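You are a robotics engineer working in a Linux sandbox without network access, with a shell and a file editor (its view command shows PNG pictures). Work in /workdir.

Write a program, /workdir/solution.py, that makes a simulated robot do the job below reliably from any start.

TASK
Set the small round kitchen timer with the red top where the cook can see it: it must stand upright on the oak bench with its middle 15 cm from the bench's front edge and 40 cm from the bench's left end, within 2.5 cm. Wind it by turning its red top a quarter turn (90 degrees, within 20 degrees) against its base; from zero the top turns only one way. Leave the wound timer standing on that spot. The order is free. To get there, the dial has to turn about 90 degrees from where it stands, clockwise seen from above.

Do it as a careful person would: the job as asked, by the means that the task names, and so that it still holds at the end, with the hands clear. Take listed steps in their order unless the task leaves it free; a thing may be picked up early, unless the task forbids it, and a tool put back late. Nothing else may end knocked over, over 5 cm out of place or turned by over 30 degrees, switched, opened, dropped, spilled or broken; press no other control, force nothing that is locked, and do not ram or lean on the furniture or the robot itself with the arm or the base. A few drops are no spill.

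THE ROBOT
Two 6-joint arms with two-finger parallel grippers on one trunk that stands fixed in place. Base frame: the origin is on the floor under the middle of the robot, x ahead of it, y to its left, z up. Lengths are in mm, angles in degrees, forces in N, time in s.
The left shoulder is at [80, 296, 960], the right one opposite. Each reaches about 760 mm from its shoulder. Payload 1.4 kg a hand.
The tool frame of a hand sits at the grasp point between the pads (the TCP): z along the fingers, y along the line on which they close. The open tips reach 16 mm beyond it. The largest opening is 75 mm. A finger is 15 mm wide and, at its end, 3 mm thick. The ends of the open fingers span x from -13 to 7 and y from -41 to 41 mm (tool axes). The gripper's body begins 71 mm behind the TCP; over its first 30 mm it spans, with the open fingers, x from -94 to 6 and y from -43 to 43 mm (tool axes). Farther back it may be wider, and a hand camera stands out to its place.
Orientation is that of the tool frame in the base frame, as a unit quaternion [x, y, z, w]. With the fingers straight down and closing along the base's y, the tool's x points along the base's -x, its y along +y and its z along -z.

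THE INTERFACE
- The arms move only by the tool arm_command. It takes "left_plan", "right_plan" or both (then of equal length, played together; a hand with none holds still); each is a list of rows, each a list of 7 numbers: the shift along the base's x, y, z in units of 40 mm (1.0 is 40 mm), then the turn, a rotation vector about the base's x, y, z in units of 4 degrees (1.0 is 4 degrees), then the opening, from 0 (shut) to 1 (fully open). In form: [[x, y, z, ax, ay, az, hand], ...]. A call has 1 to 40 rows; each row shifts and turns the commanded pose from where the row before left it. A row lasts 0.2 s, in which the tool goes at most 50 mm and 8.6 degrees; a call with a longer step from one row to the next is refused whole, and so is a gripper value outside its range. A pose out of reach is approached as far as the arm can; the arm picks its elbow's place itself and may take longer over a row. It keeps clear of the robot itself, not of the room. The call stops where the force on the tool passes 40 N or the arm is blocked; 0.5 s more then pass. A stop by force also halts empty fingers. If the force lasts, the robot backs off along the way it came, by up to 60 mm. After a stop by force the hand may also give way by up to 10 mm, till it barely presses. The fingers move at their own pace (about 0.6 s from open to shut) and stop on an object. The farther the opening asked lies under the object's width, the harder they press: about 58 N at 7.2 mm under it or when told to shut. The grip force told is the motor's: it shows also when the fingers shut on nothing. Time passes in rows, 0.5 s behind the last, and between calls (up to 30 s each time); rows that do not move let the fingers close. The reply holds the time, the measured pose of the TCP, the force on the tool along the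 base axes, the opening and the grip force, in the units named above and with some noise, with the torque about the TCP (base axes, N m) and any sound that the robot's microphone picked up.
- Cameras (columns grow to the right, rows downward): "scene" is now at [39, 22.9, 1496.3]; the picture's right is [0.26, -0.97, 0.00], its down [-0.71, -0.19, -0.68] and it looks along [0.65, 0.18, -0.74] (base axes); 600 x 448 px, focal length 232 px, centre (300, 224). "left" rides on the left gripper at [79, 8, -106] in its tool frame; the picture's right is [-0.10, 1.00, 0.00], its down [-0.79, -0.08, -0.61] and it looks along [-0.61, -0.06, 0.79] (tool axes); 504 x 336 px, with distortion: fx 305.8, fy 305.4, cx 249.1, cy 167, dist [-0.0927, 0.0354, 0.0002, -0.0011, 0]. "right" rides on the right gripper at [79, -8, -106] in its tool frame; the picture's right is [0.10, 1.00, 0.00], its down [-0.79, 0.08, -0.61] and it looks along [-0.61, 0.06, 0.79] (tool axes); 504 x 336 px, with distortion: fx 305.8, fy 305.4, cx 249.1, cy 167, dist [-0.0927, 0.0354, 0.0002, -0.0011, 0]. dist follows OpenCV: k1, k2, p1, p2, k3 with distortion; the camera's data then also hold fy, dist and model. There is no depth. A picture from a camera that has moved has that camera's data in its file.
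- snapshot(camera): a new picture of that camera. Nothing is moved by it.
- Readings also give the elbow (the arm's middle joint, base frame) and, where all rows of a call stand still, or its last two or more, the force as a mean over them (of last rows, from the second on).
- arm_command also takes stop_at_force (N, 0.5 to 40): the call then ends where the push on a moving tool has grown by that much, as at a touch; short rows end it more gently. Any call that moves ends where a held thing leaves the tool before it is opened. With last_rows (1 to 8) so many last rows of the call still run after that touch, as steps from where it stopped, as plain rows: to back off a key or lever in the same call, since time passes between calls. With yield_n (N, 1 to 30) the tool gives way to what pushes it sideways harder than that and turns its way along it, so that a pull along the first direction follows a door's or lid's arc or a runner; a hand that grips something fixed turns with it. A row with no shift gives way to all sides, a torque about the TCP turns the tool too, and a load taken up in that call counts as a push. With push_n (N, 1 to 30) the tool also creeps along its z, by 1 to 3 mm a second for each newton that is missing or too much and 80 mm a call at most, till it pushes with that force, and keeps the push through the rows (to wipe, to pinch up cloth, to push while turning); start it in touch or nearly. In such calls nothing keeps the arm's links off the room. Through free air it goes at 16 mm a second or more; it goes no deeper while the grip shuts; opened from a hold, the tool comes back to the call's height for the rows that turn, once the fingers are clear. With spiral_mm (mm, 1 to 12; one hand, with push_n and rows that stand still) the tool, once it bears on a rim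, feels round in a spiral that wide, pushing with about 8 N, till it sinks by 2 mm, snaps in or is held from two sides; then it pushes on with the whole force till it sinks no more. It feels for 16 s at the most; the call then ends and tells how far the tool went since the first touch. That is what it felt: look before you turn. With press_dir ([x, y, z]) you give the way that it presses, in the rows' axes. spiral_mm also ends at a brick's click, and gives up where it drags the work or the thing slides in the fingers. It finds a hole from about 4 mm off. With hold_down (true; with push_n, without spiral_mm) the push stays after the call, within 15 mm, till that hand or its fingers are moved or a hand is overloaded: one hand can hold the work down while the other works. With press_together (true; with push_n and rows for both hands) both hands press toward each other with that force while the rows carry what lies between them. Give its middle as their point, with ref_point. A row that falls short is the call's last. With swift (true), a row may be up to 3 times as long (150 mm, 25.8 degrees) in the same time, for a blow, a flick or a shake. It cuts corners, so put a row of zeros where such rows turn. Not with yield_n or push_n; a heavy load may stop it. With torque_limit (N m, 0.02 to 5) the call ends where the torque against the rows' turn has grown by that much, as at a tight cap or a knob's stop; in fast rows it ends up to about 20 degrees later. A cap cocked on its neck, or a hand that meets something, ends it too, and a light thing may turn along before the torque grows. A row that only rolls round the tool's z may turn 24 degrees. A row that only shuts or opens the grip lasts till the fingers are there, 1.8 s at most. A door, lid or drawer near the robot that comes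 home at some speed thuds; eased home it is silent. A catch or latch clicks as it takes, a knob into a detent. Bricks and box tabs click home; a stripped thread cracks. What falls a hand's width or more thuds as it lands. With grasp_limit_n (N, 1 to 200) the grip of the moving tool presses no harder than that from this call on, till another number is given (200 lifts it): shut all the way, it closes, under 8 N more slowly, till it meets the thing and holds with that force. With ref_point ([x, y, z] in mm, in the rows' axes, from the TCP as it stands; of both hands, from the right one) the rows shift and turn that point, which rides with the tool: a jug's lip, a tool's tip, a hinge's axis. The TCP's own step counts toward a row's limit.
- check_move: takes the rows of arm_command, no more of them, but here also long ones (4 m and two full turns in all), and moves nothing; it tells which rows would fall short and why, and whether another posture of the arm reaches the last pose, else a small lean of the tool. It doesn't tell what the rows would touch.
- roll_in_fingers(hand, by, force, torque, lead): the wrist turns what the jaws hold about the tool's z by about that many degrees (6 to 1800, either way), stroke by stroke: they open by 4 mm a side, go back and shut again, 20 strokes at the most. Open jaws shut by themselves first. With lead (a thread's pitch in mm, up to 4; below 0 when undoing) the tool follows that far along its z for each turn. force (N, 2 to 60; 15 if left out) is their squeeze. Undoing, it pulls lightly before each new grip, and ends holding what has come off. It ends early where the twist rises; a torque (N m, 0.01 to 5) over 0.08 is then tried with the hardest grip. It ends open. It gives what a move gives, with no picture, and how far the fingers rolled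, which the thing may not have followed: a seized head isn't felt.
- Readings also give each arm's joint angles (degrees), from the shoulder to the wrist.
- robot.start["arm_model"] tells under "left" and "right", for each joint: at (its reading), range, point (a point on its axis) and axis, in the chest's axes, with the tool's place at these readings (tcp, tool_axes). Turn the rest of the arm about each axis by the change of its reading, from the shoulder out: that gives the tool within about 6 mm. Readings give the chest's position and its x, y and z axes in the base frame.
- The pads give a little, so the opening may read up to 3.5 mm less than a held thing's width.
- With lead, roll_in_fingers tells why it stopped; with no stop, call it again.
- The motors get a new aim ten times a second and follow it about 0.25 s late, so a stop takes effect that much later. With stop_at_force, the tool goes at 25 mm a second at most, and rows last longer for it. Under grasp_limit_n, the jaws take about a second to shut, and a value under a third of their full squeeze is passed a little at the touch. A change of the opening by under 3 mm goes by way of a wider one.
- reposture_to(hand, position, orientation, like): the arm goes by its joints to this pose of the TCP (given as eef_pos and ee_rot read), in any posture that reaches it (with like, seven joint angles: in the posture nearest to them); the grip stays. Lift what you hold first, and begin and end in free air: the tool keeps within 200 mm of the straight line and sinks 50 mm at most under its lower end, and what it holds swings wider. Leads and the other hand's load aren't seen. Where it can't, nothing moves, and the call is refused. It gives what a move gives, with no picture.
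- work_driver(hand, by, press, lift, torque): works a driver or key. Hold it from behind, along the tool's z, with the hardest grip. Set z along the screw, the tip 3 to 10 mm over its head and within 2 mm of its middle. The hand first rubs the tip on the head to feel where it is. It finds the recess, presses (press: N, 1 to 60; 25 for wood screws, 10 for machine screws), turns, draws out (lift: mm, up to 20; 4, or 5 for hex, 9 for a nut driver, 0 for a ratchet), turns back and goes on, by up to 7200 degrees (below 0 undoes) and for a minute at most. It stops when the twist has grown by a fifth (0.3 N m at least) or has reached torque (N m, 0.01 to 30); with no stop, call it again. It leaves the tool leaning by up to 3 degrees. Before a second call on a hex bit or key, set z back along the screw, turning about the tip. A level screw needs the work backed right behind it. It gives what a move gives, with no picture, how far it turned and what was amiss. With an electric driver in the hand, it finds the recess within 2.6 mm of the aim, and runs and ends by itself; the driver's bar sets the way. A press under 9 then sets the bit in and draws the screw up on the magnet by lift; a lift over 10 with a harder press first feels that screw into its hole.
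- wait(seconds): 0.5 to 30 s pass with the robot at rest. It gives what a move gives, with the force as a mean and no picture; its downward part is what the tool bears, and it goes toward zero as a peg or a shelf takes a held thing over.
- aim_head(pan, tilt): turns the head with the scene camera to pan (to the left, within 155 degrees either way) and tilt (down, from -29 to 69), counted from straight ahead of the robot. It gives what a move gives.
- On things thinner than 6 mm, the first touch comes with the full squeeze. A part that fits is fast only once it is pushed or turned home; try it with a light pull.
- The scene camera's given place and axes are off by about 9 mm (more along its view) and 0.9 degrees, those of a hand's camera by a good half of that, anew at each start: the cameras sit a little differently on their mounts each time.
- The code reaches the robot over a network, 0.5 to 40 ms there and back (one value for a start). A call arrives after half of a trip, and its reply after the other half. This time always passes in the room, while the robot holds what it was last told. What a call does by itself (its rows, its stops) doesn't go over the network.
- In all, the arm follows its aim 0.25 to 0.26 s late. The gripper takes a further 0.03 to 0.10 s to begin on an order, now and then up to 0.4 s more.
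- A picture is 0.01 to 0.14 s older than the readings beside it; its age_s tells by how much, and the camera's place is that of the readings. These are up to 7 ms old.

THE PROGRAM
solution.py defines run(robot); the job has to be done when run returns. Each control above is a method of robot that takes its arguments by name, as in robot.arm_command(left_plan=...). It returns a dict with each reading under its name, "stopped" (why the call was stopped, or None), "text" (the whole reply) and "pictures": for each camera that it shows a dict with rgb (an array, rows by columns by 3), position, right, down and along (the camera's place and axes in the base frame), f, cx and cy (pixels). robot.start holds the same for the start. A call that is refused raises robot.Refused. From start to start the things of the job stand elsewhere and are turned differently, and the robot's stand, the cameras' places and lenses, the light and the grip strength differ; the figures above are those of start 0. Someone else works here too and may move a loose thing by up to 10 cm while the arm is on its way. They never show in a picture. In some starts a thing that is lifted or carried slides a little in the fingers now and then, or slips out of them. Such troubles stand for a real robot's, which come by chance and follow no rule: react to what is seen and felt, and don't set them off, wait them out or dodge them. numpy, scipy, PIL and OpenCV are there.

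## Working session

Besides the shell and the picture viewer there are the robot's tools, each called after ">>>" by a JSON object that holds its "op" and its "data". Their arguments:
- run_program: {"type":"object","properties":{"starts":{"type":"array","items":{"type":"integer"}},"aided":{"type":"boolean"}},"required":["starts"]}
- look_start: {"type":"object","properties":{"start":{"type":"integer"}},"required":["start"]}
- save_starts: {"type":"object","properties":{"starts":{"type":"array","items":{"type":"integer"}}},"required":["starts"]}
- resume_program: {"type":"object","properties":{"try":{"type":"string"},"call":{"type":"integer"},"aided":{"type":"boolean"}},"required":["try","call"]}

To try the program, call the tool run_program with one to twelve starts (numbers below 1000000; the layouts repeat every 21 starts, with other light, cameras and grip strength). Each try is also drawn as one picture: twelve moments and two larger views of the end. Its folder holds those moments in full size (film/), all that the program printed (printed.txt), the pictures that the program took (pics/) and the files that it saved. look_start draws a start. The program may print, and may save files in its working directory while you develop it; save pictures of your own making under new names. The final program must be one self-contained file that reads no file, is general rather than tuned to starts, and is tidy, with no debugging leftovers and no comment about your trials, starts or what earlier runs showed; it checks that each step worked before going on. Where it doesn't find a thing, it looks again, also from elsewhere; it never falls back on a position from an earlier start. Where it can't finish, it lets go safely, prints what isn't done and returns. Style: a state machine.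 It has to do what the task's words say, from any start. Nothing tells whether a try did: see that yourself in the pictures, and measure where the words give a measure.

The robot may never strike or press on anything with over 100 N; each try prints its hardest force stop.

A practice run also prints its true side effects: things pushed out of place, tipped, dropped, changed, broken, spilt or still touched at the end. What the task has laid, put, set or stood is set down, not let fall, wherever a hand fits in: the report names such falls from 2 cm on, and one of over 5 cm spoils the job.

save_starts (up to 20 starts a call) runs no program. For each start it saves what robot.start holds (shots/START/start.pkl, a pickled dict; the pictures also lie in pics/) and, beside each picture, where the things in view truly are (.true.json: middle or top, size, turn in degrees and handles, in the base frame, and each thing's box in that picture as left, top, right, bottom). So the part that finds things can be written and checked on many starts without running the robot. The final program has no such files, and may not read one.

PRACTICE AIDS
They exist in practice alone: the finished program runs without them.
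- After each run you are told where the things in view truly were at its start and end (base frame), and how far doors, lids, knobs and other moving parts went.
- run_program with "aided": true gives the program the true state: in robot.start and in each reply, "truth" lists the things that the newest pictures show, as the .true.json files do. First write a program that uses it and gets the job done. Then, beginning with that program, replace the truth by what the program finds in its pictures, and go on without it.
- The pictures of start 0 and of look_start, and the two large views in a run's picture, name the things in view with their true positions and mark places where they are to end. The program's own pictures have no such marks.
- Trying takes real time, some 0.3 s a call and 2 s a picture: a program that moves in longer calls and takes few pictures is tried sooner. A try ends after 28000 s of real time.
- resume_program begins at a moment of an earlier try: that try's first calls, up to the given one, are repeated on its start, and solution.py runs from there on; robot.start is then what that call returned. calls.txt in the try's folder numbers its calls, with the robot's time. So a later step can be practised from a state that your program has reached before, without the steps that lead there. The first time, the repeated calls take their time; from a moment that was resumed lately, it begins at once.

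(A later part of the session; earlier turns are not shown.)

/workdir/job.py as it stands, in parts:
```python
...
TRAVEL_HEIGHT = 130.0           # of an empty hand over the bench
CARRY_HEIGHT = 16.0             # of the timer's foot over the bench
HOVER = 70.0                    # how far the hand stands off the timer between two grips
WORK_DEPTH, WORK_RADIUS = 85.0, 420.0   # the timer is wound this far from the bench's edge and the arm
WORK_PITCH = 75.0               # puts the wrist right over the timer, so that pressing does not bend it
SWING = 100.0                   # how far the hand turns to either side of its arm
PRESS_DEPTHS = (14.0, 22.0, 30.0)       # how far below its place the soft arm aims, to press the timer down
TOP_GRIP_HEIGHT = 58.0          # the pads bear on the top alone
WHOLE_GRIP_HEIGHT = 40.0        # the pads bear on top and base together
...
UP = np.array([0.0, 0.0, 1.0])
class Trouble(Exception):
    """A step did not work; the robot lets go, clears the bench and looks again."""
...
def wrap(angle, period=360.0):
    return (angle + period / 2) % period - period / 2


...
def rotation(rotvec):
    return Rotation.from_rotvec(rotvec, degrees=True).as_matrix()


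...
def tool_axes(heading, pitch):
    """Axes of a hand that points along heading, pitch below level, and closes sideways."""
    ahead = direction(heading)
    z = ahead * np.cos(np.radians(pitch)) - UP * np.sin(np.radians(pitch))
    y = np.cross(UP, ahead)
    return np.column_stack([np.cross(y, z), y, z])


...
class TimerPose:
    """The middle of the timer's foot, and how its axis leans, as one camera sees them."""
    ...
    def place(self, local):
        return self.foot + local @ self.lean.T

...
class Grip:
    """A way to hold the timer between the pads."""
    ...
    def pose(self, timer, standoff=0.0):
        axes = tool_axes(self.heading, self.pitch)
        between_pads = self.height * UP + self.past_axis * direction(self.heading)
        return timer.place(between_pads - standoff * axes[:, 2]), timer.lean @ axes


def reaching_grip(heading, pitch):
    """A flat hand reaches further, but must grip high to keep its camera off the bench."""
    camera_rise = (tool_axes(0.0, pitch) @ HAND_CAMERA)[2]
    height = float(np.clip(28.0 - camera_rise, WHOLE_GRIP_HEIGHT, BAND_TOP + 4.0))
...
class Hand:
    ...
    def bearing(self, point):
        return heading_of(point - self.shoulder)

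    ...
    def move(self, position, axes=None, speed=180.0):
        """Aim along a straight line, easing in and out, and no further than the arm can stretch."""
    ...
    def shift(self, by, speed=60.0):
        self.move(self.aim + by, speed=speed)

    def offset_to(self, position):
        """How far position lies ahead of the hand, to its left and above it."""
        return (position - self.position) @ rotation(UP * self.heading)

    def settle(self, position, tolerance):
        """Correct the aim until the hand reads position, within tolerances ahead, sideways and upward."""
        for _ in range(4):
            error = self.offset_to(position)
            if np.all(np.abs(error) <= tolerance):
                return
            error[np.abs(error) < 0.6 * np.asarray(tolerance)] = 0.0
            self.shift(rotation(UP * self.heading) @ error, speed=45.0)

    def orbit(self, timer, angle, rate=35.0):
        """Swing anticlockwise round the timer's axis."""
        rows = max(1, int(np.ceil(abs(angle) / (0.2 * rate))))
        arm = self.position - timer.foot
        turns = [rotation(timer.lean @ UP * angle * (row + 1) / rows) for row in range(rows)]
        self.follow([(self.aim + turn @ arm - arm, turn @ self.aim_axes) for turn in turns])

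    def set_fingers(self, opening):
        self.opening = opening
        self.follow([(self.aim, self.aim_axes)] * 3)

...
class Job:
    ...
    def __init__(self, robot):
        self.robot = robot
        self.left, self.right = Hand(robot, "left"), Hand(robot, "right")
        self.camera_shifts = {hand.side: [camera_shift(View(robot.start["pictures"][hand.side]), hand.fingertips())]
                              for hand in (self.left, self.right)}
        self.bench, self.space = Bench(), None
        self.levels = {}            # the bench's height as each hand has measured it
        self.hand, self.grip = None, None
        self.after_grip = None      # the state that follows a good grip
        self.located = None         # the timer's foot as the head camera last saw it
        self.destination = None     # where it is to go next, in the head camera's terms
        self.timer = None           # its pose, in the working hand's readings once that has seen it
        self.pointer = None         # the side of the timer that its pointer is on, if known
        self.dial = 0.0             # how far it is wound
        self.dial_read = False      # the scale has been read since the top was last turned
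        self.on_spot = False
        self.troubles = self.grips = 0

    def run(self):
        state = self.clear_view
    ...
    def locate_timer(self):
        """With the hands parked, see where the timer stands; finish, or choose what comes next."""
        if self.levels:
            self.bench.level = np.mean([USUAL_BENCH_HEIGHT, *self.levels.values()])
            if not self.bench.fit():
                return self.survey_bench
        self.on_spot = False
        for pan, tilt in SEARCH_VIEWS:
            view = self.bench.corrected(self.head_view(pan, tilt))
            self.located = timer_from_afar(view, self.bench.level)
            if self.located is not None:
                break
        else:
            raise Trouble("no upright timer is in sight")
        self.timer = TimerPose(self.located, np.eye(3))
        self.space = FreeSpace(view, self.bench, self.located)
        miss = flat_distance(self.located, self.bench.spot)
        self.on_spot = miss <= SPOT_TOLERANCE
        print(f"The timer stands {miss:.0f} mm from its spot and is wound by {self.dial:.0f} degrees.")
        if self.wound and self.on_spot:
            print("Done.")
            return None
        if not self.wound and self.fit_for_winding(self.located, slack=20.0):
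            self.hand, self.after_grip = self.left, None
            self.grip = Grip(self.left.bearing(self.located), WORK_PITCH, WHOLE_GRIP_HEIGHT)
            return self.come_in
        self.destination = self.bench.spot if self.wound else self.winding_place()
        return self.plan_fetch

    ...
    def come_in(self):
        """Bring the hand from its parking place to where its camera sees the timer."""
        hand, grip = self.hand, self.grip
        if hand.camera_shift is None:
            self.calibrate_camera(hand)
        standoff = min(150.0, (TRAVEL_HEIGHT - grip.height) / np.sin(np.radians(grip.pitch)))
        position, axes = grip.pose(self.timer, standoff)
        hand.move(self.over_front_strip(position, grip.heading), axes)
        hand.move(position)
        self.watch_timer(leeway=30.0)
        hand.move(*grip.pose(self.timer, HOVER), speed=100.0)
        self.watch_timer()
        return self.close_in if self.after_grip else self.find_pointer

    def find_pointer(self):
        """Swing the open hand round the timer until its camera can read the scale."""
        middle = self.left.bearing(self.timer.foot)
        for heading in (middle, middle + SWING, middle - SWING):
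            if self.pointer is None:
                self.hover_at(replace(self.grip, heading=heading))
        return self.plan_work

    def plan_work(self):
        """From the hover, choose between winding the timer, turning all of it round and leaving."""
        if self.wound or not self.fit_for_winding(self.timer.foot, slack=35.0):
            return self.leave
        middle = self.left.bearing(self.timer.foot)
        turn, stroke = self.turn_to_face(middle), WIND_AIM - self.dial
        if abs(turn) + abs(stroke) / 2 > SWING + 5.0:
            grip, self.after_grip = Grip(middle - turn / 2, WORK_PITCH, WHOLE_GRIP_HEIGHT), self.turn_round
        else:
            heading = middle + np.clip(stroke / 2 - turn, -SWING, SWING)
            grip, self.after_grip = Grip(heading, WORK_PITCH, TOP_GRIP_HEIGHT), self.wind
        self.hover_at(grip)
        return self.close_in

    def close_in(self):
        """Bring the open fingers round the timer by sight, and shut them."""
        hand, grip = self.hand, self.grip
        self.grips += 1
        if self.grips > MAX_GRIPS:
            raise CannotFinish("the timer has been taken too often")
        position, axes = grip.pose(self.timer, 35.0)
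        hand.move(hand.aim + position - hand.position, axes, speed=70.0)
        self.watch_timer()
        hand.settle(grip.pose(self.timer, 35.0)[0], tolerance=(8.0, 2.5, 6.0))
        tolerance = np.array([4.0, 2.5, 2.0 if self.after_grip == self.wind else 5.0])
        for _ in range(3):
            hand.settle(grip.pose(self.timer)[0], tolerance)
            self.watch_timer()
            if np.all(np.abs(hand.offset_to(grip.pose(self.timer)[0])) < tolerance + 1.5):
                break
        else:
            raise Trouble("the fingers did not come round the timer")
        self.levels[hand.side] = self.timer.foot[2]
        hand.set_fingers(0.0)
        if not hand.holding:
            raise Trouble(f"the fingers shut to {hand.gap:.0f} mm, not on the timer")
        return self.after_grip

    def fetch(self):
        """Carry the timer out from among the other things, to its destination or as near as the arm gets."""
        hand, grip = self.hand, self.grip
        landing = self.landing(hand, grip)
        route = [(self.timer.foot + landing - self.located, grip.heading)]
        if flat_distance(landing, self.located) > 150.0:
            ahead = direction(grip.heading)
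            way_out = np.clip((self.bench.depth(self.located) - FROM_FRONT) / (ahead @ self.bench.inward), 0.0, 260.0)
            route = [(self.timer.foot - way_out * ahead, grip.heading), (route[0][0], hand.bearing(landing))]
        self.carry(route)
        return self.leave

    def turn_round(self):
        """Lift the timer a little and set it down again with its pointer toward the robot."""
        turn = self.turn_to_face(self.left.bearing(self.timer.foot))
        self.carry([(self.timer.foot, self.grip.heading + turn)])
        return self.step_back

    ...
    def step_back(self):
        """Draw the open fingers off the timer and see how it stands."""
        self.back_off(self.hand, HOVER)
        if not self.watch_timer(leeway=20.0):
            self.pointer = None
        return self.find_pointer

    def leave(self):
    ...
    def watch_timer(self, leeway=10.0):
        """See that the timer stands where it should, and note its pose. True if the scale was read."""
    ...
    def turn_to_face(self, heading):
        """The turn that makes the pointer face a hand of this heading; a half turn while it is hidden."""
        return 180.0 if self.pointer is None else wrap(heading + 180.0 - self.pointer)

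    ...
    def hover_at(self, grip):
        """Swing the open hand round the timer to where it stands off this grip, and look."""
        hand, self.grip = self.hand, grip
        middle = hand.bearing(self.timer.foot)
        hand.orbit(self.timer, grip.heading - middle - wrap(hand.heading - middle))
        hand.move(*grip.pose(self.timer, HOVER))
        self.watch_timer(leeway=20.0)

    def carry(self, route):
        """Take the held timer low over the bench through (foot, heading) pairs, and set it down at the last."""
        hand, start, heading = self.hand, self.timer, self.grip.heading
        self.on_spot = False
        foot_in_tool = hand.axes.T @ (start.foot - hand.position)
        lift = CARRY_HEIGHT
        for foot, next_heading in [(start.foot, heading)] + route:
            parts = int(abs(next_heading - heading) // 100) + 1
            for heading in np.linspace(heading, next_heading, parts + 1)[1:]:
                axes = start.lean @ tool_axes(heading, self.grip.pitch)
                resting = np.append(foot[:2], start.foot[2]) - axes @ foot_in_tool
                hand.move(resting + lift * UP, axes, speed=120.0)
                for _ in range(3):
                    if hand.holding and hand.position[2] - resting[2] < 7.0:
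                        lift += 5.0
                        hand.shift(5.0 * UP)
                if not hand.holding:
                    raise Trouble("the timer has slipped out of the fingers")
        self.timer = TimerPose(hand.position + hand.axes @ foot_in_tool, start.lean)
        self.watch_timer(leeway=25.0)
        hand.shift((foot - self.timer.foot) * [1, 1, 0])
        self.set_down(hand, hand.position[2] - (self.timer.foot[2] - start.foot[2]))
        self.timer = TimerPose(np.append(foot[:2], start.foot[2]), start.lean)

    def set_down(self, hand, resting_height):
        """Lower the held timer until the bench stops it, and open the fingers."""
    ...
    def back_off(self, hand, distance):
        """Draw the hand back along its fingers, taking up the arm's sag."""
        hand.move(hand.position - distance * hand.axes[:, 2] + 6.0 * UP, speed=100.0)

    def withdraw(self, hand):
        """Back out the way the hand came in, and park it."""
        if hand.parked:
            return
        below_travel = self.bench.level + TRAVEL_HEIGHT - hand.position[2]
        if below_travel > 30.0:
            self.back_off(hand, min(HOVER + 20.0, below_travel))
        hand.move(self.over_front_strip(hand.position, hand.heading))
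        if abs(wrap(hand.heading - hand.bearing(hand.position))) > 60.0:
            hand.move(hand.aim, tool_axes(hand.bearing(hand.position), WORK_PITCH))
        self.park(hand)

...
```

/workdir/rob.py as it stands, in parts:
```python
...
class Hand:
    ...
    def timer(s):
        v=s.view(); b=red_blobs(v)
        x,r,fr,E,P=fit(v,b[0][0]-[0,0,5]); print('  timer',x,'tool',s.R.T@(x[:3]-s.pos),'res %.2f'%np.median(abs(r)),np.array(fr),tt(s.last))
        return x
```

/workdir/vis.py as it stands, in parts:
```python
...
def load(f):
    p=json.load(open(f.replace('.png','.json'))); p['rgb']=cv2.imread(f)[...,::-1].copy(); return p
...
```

View /workdir/pics/m.png

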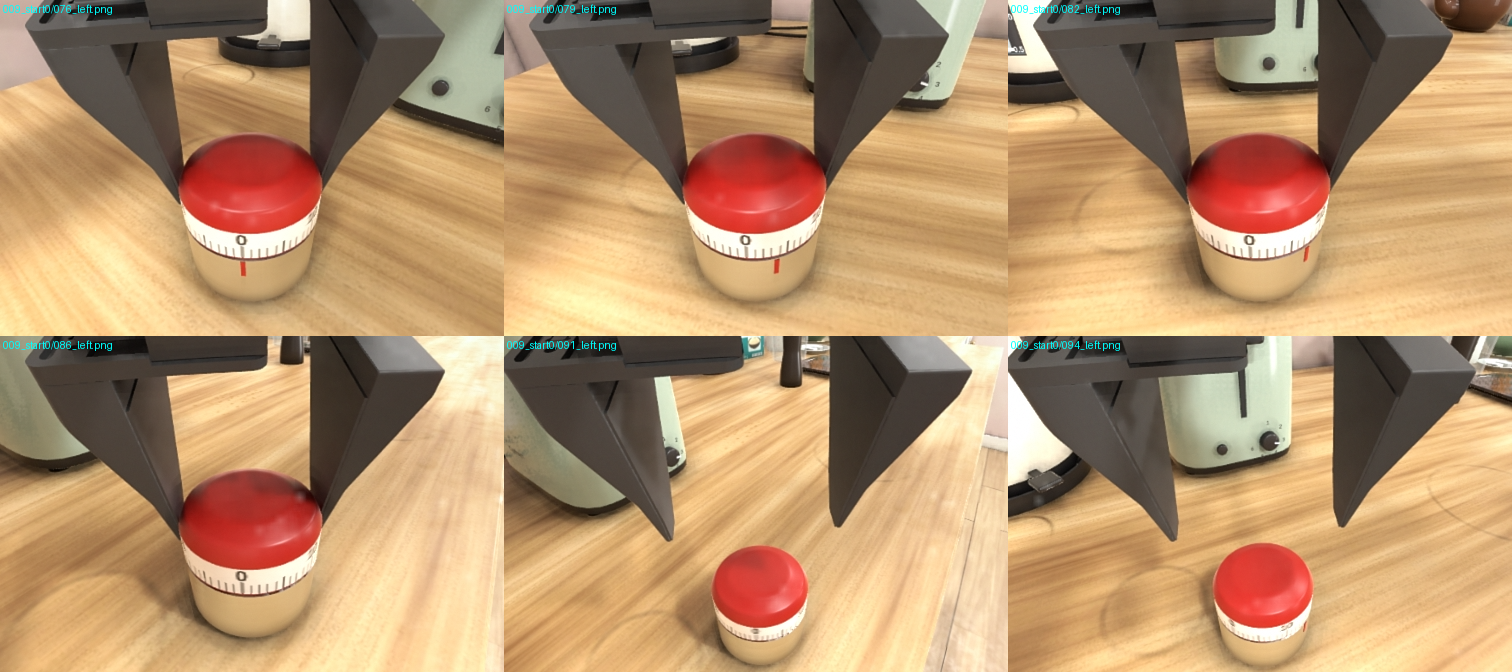

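```bash
cd /workdir && python3 - <<'E'
s=open('job.py').read()
def rep(a,b,n=1):
    global s
    assert s.count(a)==n,(a,s.count(a)); s=s.replace(a,b)
rep('''HOVER = 70.0                    # how far the hand stands off the timer between two grips
WORK_DEPTH, WORK_RADIUS = 85.0, 420.0   # the timer is wound this far from the bench's edge and the arm
WORK_PITCH = 75.0 ''','''HOVER_HEIGHT = 90.0             # of the hand between two grips: its fingertips clear the timer
WORK_DEPTH = 75.0               # the timer is wound at least this far behind the bench's edge,
WORK_RADIUS = 410.0             # and at most this far from the left shoulder
WORK_PITCH = 74.0 ''')
rep('SWING = 100.0 ','SWING = 65.0  ')
rep('''        return timer.place(between_pads - standoff * axes[:, 2]), timer.lean @ axes
''','''        return timer.place(between_pads - standoff * axes[:, 2]), timer.lean @ axes

    def standoff_at(self, height):
        """How far back along its fingers the hand has to stand to be this high."""
        return (height - self.height) / np.sin(np.radians(self.pitch))
''')
rep('''        standoff = min(150.0, (TRAVEL_HEIGHT - grip.height) / np.sin(np.radians(grip.pitch)))
        position, axes = grip.pose(self.timer, standoff)
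''','''        position, axes = grip.pose(self.timer, min(150.0, grip.standoff_at(TRAVEL_HEIGHT - 10.0)))
''')
rep('''grip.pose(self.timer, HOVER), speed=100.0)''','''grip.pose(self.timer, grip.standoff_at(HOVER_HEIGHT)), speed=100.0)''')
rep('''grip.pose(self.timer, HOVER))''','''grip.pose(self.timer, grip.standoff_at(HOVER_HEIGHT)))''')
rep("return self.close_in if self.after_grip else self.find_pointer","return self.find_pointer if self.destination is None else self.close_in")
rep('''            self.hand, self.after_grip = self.left, None
''','''            self.hand, self.destination = self.left, None
''')
rep("# where it is to go next, in the head camera's terms","# where it is to be carried, in the same terms; None while it is wound")
a=s.index('        if abs(turn) + abs(stroke) / 2 > SWING'); b=s.index('        self.hover_at(grip)\n        return self.close_in')
s=s[:a]+'''        play = SWING - abs(stroke) / 2
        if abs(turn) > play + 12.0:
            heading = middle - np.clip(turn / 2, -SWING, SWING)
            grip, self.after_grip = Grip(heading, WORK_PITCH, WHOLE_GRIP_HEIGHT), self.turn_round
        else:
            heading = middle + stroke / 2 - np.clip(turn, -play, play)
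            grip, self.after_grip = Grip(heading, WORK_PITCH, TOP_GRIP_HEIGHT), self.wind
'''+s[b:]
a=s.index('        position, axes = grip.pose(self.timer, 35.0)'); b=s.index('    def fetch(self):')
s=s[:a]+'''        hand.approach(*grip.pose(self.timer, 30.0), tolerance=(8.0, 4.0, 8.0))
        self.watch_timer()
        hand.approach(*grip.pose(self.timer, 30.0), tolerance=(8.0, 2.5, 8.0))
        tolerance = np.array([4.0, 2.5, 2.0 if self.after_grip == self.wind else 5.0])
        for _ in range(3):
            hand.approach(*grip.pose(self.timer), tolerance)
            self.watch_timer()
            if np.all(np.abs(hand.offset_to(grip.pose(self.timer)[0])) < tolerance + 1.5):
                break
        else:
            raise Trouble("the fingers did not come round the timer")
        self.levels[hand.side] = self.timer.foot[2]
        hand.set_fingers(0.0)
        if not hand.holding:
            raise Trouble(f"the fingers shut to {hand.gap:.0f} mm, not on the timer")
        return self.after_grip

'''+s[b:]
a=s.index('    def settle('); b=s.index('    def orbit(')
s=s[:a]+'''    def approach(self, position, axes, tolerance):
        """Correct the aim until the hand reads position, within tolerances ahead, sideways and upward."""
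        for _ in range(5):
            error = self.offset_to(position)
            if np.all(np.abs(error) <= tolerance):
                return
            error[np.abs(error) < 1.5] = 0.0
            self.move(self.aim + rotation(UP * self.heading) @ error, axes, speed=55.0)

'''+s[b:]
rep('''        self.carry(route)
        return self.leave
''','''        self.carry(route)
        return self.step_back
''')
rep('''        turn = self.turn_to_face(self.left.bearing(self.timer.foot))
        self.carry([(self.timer.foot, self.grip.heading + turn)])
''','''        middle = self.left.bearing(self.timer.foot)
        self.carry([(self.timer.foot, middle + np.clip(self.turn_to_face(middle) / 2, -SWING, SWING))])
''')
rep('''        self.back_off(self.hand, HOVER)
        if not self.watch_timer(leeway=20.0):
            self.pointer = None
        return self.find_pointer
''','''        self.back_off(self.hand, self.grip.standoff_at(HOVER_HEIGHT))
        if not self.watch_timer(leeway=20.0):
            self.pointer = None
        return self.find_pointer if self.destination is None else self.leave
''')
rep('''        hand, start, heading = self.hand, self.timer, self.grip.heading
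        self.on_spot = False
''','''        self.on_spot = False
        self.watch_timer()
        hand, start, heading = self.hand, self.timer, self.grip.heading
''')
a=s.index('        hand.shift((foot - self.timer.foot) * [1, 1, 0])'); b=s.index('        self.timer = TimerPose(np.append(foot[:2], start.foot[2]), start.lean)')
s=s[:a]+'''        slid = self.timer.foot - hand.position - hand.axes @ foot_in_tool
        hand.shift(-slid * [1, 1, 0])
        self.set_down(hand, resting[2] - slid[2])
'''+s[b:]
rep('min(HOVER + 20.0, below_travel)','min(90.0, below_travel)')
rep('''        if abs(wrap(hand.heading - hand.bearing(hand.position))) > 60.0:
            hand.move(hand.aim, tool_axes(hand.bearing(hand.position), WORK_PITCH))
''','')
rep('''        below_travel = self.bench.level + TRAVEL_HEIGHT - hand.position[2]
''','''        below_travel = self.bench.level + TRAVEL_HEIGHT - hand.position[2]
''')
open('job.py','w').write(s)
E
cat > lg.sh <<'E'
#!/bin/bash
# condensed log
cut -c1-${2:-170} $1/log.txt | grep -v ' rows .*[0-9] *$' | sed 's/ gap 75.[01]//; s/ rows / r/; s/  */ /g'
E
chmod +x lg.sh; grep -n "HOVER\b" job.py; sed -n '/def withdraw/,$p' job.py
```

```text
    def withdraw(self, hand):
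        """Back out the way the hand came in, and park it."""
        if hand.parked:
            return
        below_travel = self.bench.level + TRAVEL_HEIGHT - hand.position[2]
        if below_travel > 30.0:
            self.back_off(hand, min(90.0, below_travel))
        hand.move(self.over_front_strip(hand.position, hand.heading))
        self.park(hand)

    def park(self, hand):
        heading = np.sign(hand.shoulder[1]) * 60.0
        position = hand.shoulder + 260.0 * direction(heading)
        hand.move(np.append(position[:2], self.bench.level + TRAVEL_HEIGHT + 10.0), tool_axes(heading, 70.0))
        hand.parked = True


def run(robot):
    Job(robot).run()
```

```bash
cd /workdir && cat > summ.py <<'E'
import sys,re,glob,pickle,numpy as np
for d in sys.argv[1:]:
    L=open(d+'/log.txt').read().split('\n')
    st=[l.split()[1] for l in L if l.startswith('STATE')]
    ab={'locate_timer':'L','fetch':'F','turn_round':'T','wind':'W','recover':'REC','stand_up':'UP'}
    print('==',d,' '.join(ab[s] for s in st if s in ab))
    for l in L:
        if l.startswith('STATE come_in'): print('   ',re.sub(' +',' ',l[6:]))
        elif l and not l.startswith(('STATE','  ','shifts','The timer stands')): print('  !',l[:200])
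        elif l.startswith('The timer stands'): print('   ',l)
        elif "['" in l: print('   ',l[:6],re.sub('approached as far as the arm can','',l[l.index("['"):])[:150])
    tilts=[float(x) for l in L for x in re.findall(r'tilt ([\d.]+)',l)]
    R=pickle.load(open(d+'/log.pkl','rb'))
    print('    max tilt',max(tilts,default=None),'maxF',max(np.linalg.norm(r[k]) for _,_,r in R for k in ('left_wrist_force','right_wrist_force') if k in r).round(1),'| last',[l[l.index('T ['):][:60] for l in L if 'T [' in l][-1:], [l[l.index('spot'):][:26] for l in L if l.startswith('  LOC')][-1:])
E
cp dev_solution.py solution.py
```

```text
(no output)
```

>>> {"op": "run_program", "data": {"starts": [6,10,16,17,18], "aided": true}}

```text
start 6: the program ran to its end; ended at 232 s after 191 calls; force stops 0; side effects: none; picture: runs/010_start6/film.png
truly, at the start (base frame, mm): kitchen timer middle [651.0, -262.0, 921.0], turned 97.0 degrees; oak bench middle [720.0, -370.0, 887.0], turned -90.0 degrees; dial middle [651.0, -262.0, 952.0], turned to 0.0 degrees (shut 0.0, open 355.0); top drawer middle [567.0, -350.0, 779.0], slid to 0.0 (shut 0.0, open 475.0); second drawer middle [567.0, -350.0, 635.0], slid to 0.0 (shut 0.0, open 475.0); kettle switch middle [673.0, 303.0, 942.0], turned to 0.0 degrees (shut 0.0, open 14.0); bench cupboard door middle [369.0, 237.0, 510.0], turned to 0.0 degrees (shut 0.0, open 108.0)
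truly, at the end (base frame, mm): kitchen timer middle [501.0, 145.0, 921.0], turned -111.0 degrees; oak bench middle [720.0, -370.0, 887.0], turned -90.0 degrees; dial middle [501.0, 145.0, 952.0], turned to 89.8 degrees (shut 0.0, open 355.0)
truly, parts that move: dial turns from 0 (shut) to 355 (open) degrees: 0 at the start, 0 to 94 on the way, 89.8 at the end; top drawer slides from 0 (shut) to 475 (open) mm: 0 at the start, 0 to 0 on the way, 0 at the end; second drawer slides from 0 (shut) to 475 (open) mm: 0 at the start, 0 to 0 on the way, 0 at the end; kettle switch turns from 0 (shut) to 14 (open) degrees: 0 at the start, 0 to 0 on the way, 0 at the end; bench cupboard door turns from 0 (shut) to 108 (open) degrees: 0 at the start, 0 to 0 on the way, 0 at the end; pepper mill head turns from 0 (shut) to 360 (open) degrees: -0 at the start, -0 to -0 on the way, -0 at the end; toaster browning dial turns from 0 (shut) to 250 (open) degrees: 100 at the start, 100 to 100 on the way, 100 at the end; toaster cancel button slides from 0 (shut) to 2 (open) mm: -0 at the start, -0 to -0 on the way, -0 at the end

start 10: the program ran to its end; ended at 169 s after 149 calls; force stops 0; side effects: none; picture: runs/010_start10/film.png
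truly, at the start (base frame, mm): kitchen timer middle [549.0, -154.0, 921.0], turned -18.0 degrees; oak bench middle [670.0, -320.0, 887.0], turned -90.0 degrees; dial middle [549.0, -154.0, 952.0], turned to 0.0 degrees (shut 0.0, open 355.0); kettle switch middle [623.0, 353.0, 942.0], turned to 0.0 degrees (shut 0.0, open 14.0); toaster browning dial middle [602.0, 100.0, 942.0], turned to 100.0 degrees (shut 0.0, open 250.0); kitchen scale tare button middle [569.0, -576.0, 923.0], slid to -0.0 (shut 0.0, open 2.0); top drawer middle [517.0, -300.0, 779.0], slid to 0.0 (shut 0.0, open 475.0); pepper mill head middle [593.0, -250.0, 1087.0], turned to -0.0 degrees (shut 0.0, open 360.0); pepper mill middle [593.0, -250.0, 981.0], turned -90.0 degrees; kettle middle [720.0, 377.0, 1018.0], turned -90.0 degrees; kettle lid middle [721.0, 405.0, 1119.0], turned to -0.0 degrees (shut 0.0, open 82.0); toaster lever middle [711.0, 130.0, 1030.0], slid to -0.0 (shut 0.0, open 76.0); kettle base middle [720.0, 408.0, 915.0], turned -90.0 degrees; kitchen scale middle [660.0, -530.0, 913.0], turned -96.0 degrees
truly, at the end (base frame, mm): kitchen timer middle [444.0, 184.0, 921.0], turned -106.0 degrees; oak bench middle [670.0, -320.0, 887.0], turned -90.0 degrees; dial middle [444.0, 184.0, 952.0], turned to 93.0 degrees (shut 0.0, open 355.0); kitchen scale tare button middle [569.0, -576.0, 923.0], slid to -0.0 (shut 0.0, open 2.0); dishwasher power button middle [312.0, -805.0, 771.0], slid to -0.0 (shut 0.0, open 2.0); dishwasher program dial middle [303.0, -865.0, 777.0], turned to 0.0 degrees (shut 0.0, open 240.0)
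truly, parts that move: dial turns from 0 (shut) to 355 (open) degrees: 0 at the start, 0 to 94.5 on the way, 93 at the end; kettle switch turns from 0 (shut) to 14 (open) degrees: 0 at the start, 0 to 0 on the way, 0 at the end; toaster browning dial turns from 0 (shut) to 250 (open) degrees: 100 at the start, 100 to 100 on the way, 100 at the end; kitchen scale tare button slides from 0 (shut) to 2 (open) mm: -0 at the start, -0 to -0 on the way, -0 at the end; top drawer slides from 0 (shut) to 475 (open) mm: 0 at the start, 0 to 0 on the way, 0 at the end; pepper mill head turns from 0 (shut) to 360 (open) degrees: -0 at the start, -0 to -0 on the way, -0 at the end; kettle lid turns from 0 (shut) to 82 (open) degrees: -0 at the start, -0 to -0 on the way, -0 at the end; toaster lever slides from 0 (shut) to 76 (open) mm: -0 at the start, -0 to -0 on the way, -0 at the end

start 16: the program ran to its end; ended at 228 s after 188 calls; force stops 0; side effects: none; picture: runs/010_start16/film.png
truly, at the start (base frame, mm): kitchen timer middle [680.0, -219.0, 921.0], turned 22.0 degrees; oak bench middle [720.0, -370.0, 887.0], turned -90.0 degrees; dial middle [680.0, -219.0, 952.0], turned to 0.0 degrees (shut 0.0, open 355.0); top drawer middle [567.0, -350.0, 779.0], slid to 0.0 (shut 0.0, open 475.0); second drawer middle [567.0, -350.0, 635.0], slid to 0.0 (shut 0.0, open 475.0); kettle switch middle [673.0, 303.0, 942.0], turned to 0.0 degrees (shut 0.0, open 14.0); pepper mill middle [682.0, -300.0, 981.0], turned -90.0 degrees; bench cupboard door middle [369.0, 237.0, 510.0], turned to 0.0 degrees (shut 0.0, open 108.0); kitchen scale tare button middle [619.0, -626.0, 923.0], slid to -0.0 (shut 0.0, open 2.0); pepper mill head middle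 [682.0, -300.0, 1087.0], turned to -0.0 degrees (shut 0.0, open 360.0)
truly, at the end (base frame, mm): kitchen timer middle [496.0, 146.0, 921.0], turned -122.0 degrees; oak bench middle [720.0, -370.0, 887.0], turned -90.0 degrees; dial middle [496.0, 146.0, 952.0], turned to 90.5 degrees (shut 0.0, open 355.0)
truly, parts that move: dial turns from 0 (shut) to 355 (open) degrees: 0 at the start, 0 to 94.5 on the way, 90.5 at the end; top drawer slides from 0 (shut) to 475 (open) mm: 0 at the start, 0 to 0 on the way, 0 at the end; second drawer slides from 0 (shut) to 475 (open) mm: 0 at the start, 0 to 0 on the way, 0 at the end; kettle switch turns from 0 (shut) to 14 (open) degrees: 0 at the start, 0 to 0 on the way, 0 at the end; bench cupboard door turns from 0 (shut) to 108 (open) degrees: 0 at the start, 0 to 0 on the way, 0 at the end; kitchen scale tare button slides from 0 (shut) to 2 (open) mm: -0 at the start, -0 to -0 on the way, -0 at the end; pepper mill head turns from 0 (shut) to 360 (open) degrees: -0 at the start, -0 to -0 on the way, -0 at the end; toaster browning dial turns from 0 (shut) to 250 (open) degrees: 100 at the start, 100 to 100 on the way, 100 at the end

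start 17: the program ran to its end; ended at 192 s after 168 calls; force stops 0; side effects: none; picture: runs/010_start17/film.png
truly, at the start (base frame, mm): kitchen timer middle [702.0, -107.0, 921.0], turned 17.0 degrees; oak bench middle [720.0, -370.0, 887.0], turned -90.0 degrees; dial middle [702.0, -107.0, 952.0], turned to 0.0 degrees (shut 0.0, open 355.0); top drawer middle [567.0, -350.0, 779.0], slid to 0.0 (shut 0.0, open 475.0); second drawer middle [567.0, -350.0, 635.0], slid to 0.0 (shut 0.0, open 475.0); kettle switch middle [673.0, 303.0, 942.0], turned to 0.0 degrees (shut 0.0, open 14.0); bench cupboard door middle [369.0, 237.0, 510.0], turned to 0.0 degrees (shut 0.0, open 108.0)
truly, at the end (base frame, mm): kitchen timer middle [495.0, 141.0, 921.0], turned -112.0 degrees; oak bench middle [720.0, -370.0, 887.0], turned -90.0 degrees; dial middle [495.0, 141.0, 952.0], turned to 90.4 degrees (shut 0.0, open 355.0)
truly, parts that move: dial turns from 0 (shut) to 355 (open) degrees: 0 at the start, 0 to 94.5 on the way, 90.4 at the end; top drawer slides from 0 (shut) to 475 (open) mm: 0 at the start, 0 to 0 on the way, 0 at the end; second drawer slides from 0 (shut) to 475 (open) mm: 0 at the start, 0 to 0 on the way, 0 at the end; kettle switch turns from 0 (shut) to 14 (open) degrees: 0 at the start, 0 to 0 on the way, 0 at the end; bench cupboard door turns from 0 (shut) to 108 (open) degrees: 0 at the start, 0 to 0 on the way, 0 at the end; kitchen scale tare button slides from 0 (shut) to 2 (open) mm: -0 at the start, -0 to -0 on the way, -0 at the end; toaster browning dial turns from 0 (shut) to 250 (open) degrees: 100 at the start, 100 to 100 on the way, 100 at the end; pepper mill head turns from 0 (shut) to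 360 (open) degrees: -0 at the start, -0 to -0 on the way, -0 at the end

start 18: the program ran to its end; ended at 161 s after 137 calls; force stops 0; side effects: none; picture: runs/010_start18/film.png
truly, at the start (base frame, mm): kitchen timer middle [679.0, -72.0, 921.0], turned -40.0 degrees; oak bench middle [720.0, -370.0, 887.0], turned -90.0 degrees; dial middle [679.0, -72.0, 952.0], turned to 0.0 degrees (shut 0.0, open 355.0); top drawer middle [567.0, -350.0, 779.0], slid to 0.0 (shut 0.0, open 475.0); second drawer middle [567.0, -350.0, 635.0], slid to 0.0 (shut 0.0, open 475.0); kettle switch middle [673.0, 303.0, 942.0], turned to 0.0 degrees (shut 0.0, open 14.0); bench cupboard door middle [369.0, 237.0, 510.0], turned to 0.0 degrees (shut 0.0, open 108.0)
truly, at the end (base frame, mm): kitchen timer middle [499.0, 140.0, 921.0], turned -117.0 degrees; oak bench middle [720.0, -370.0, 887.0], turned -90.0 degrees; dial middle [499.0, 140.0, 952.0], turned to 89.9 degrees (shut 0.0, open 355.0)
truly, parts that move: dial turns from 0 (shut) to 355 (open) degrees: 0 at the start, 0 to 93.8 on the way, 89.9 at the end; top drawer slides from 0 (shut) to 475 (open) mm: 0 at the start, 0 to 0 on the way, 0 at the end; second drawer slides from 0 (shut) to 475 (open) mm: 0 at the start, 0 to 0 on the way, 0 at the end; kettle switch turns from 0 (shut) to 14 (open) degrees: 0 at the start, 0 to 0 on the way, 0 at the end; bench cupboard door turns from 0 (shut) to 108 (open) degrees: 0 at the start, 0 to 0 on the way, 0 at the end; pepper mill head turns from 0 (shut) to 360 (open) degrees: -0 at the start, -0 to -0 on the way, -0 at the end; kitchen scale tare button slides from 0 (shut) to 2 (open) mm: -0 at the start, -0 to -0 on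 the way, -0 at the end; toaster browning dial turns from 0 (shut) to 250 (open) degrees: 100 at the start, 100 to 100 on the way, 100 at the end
```

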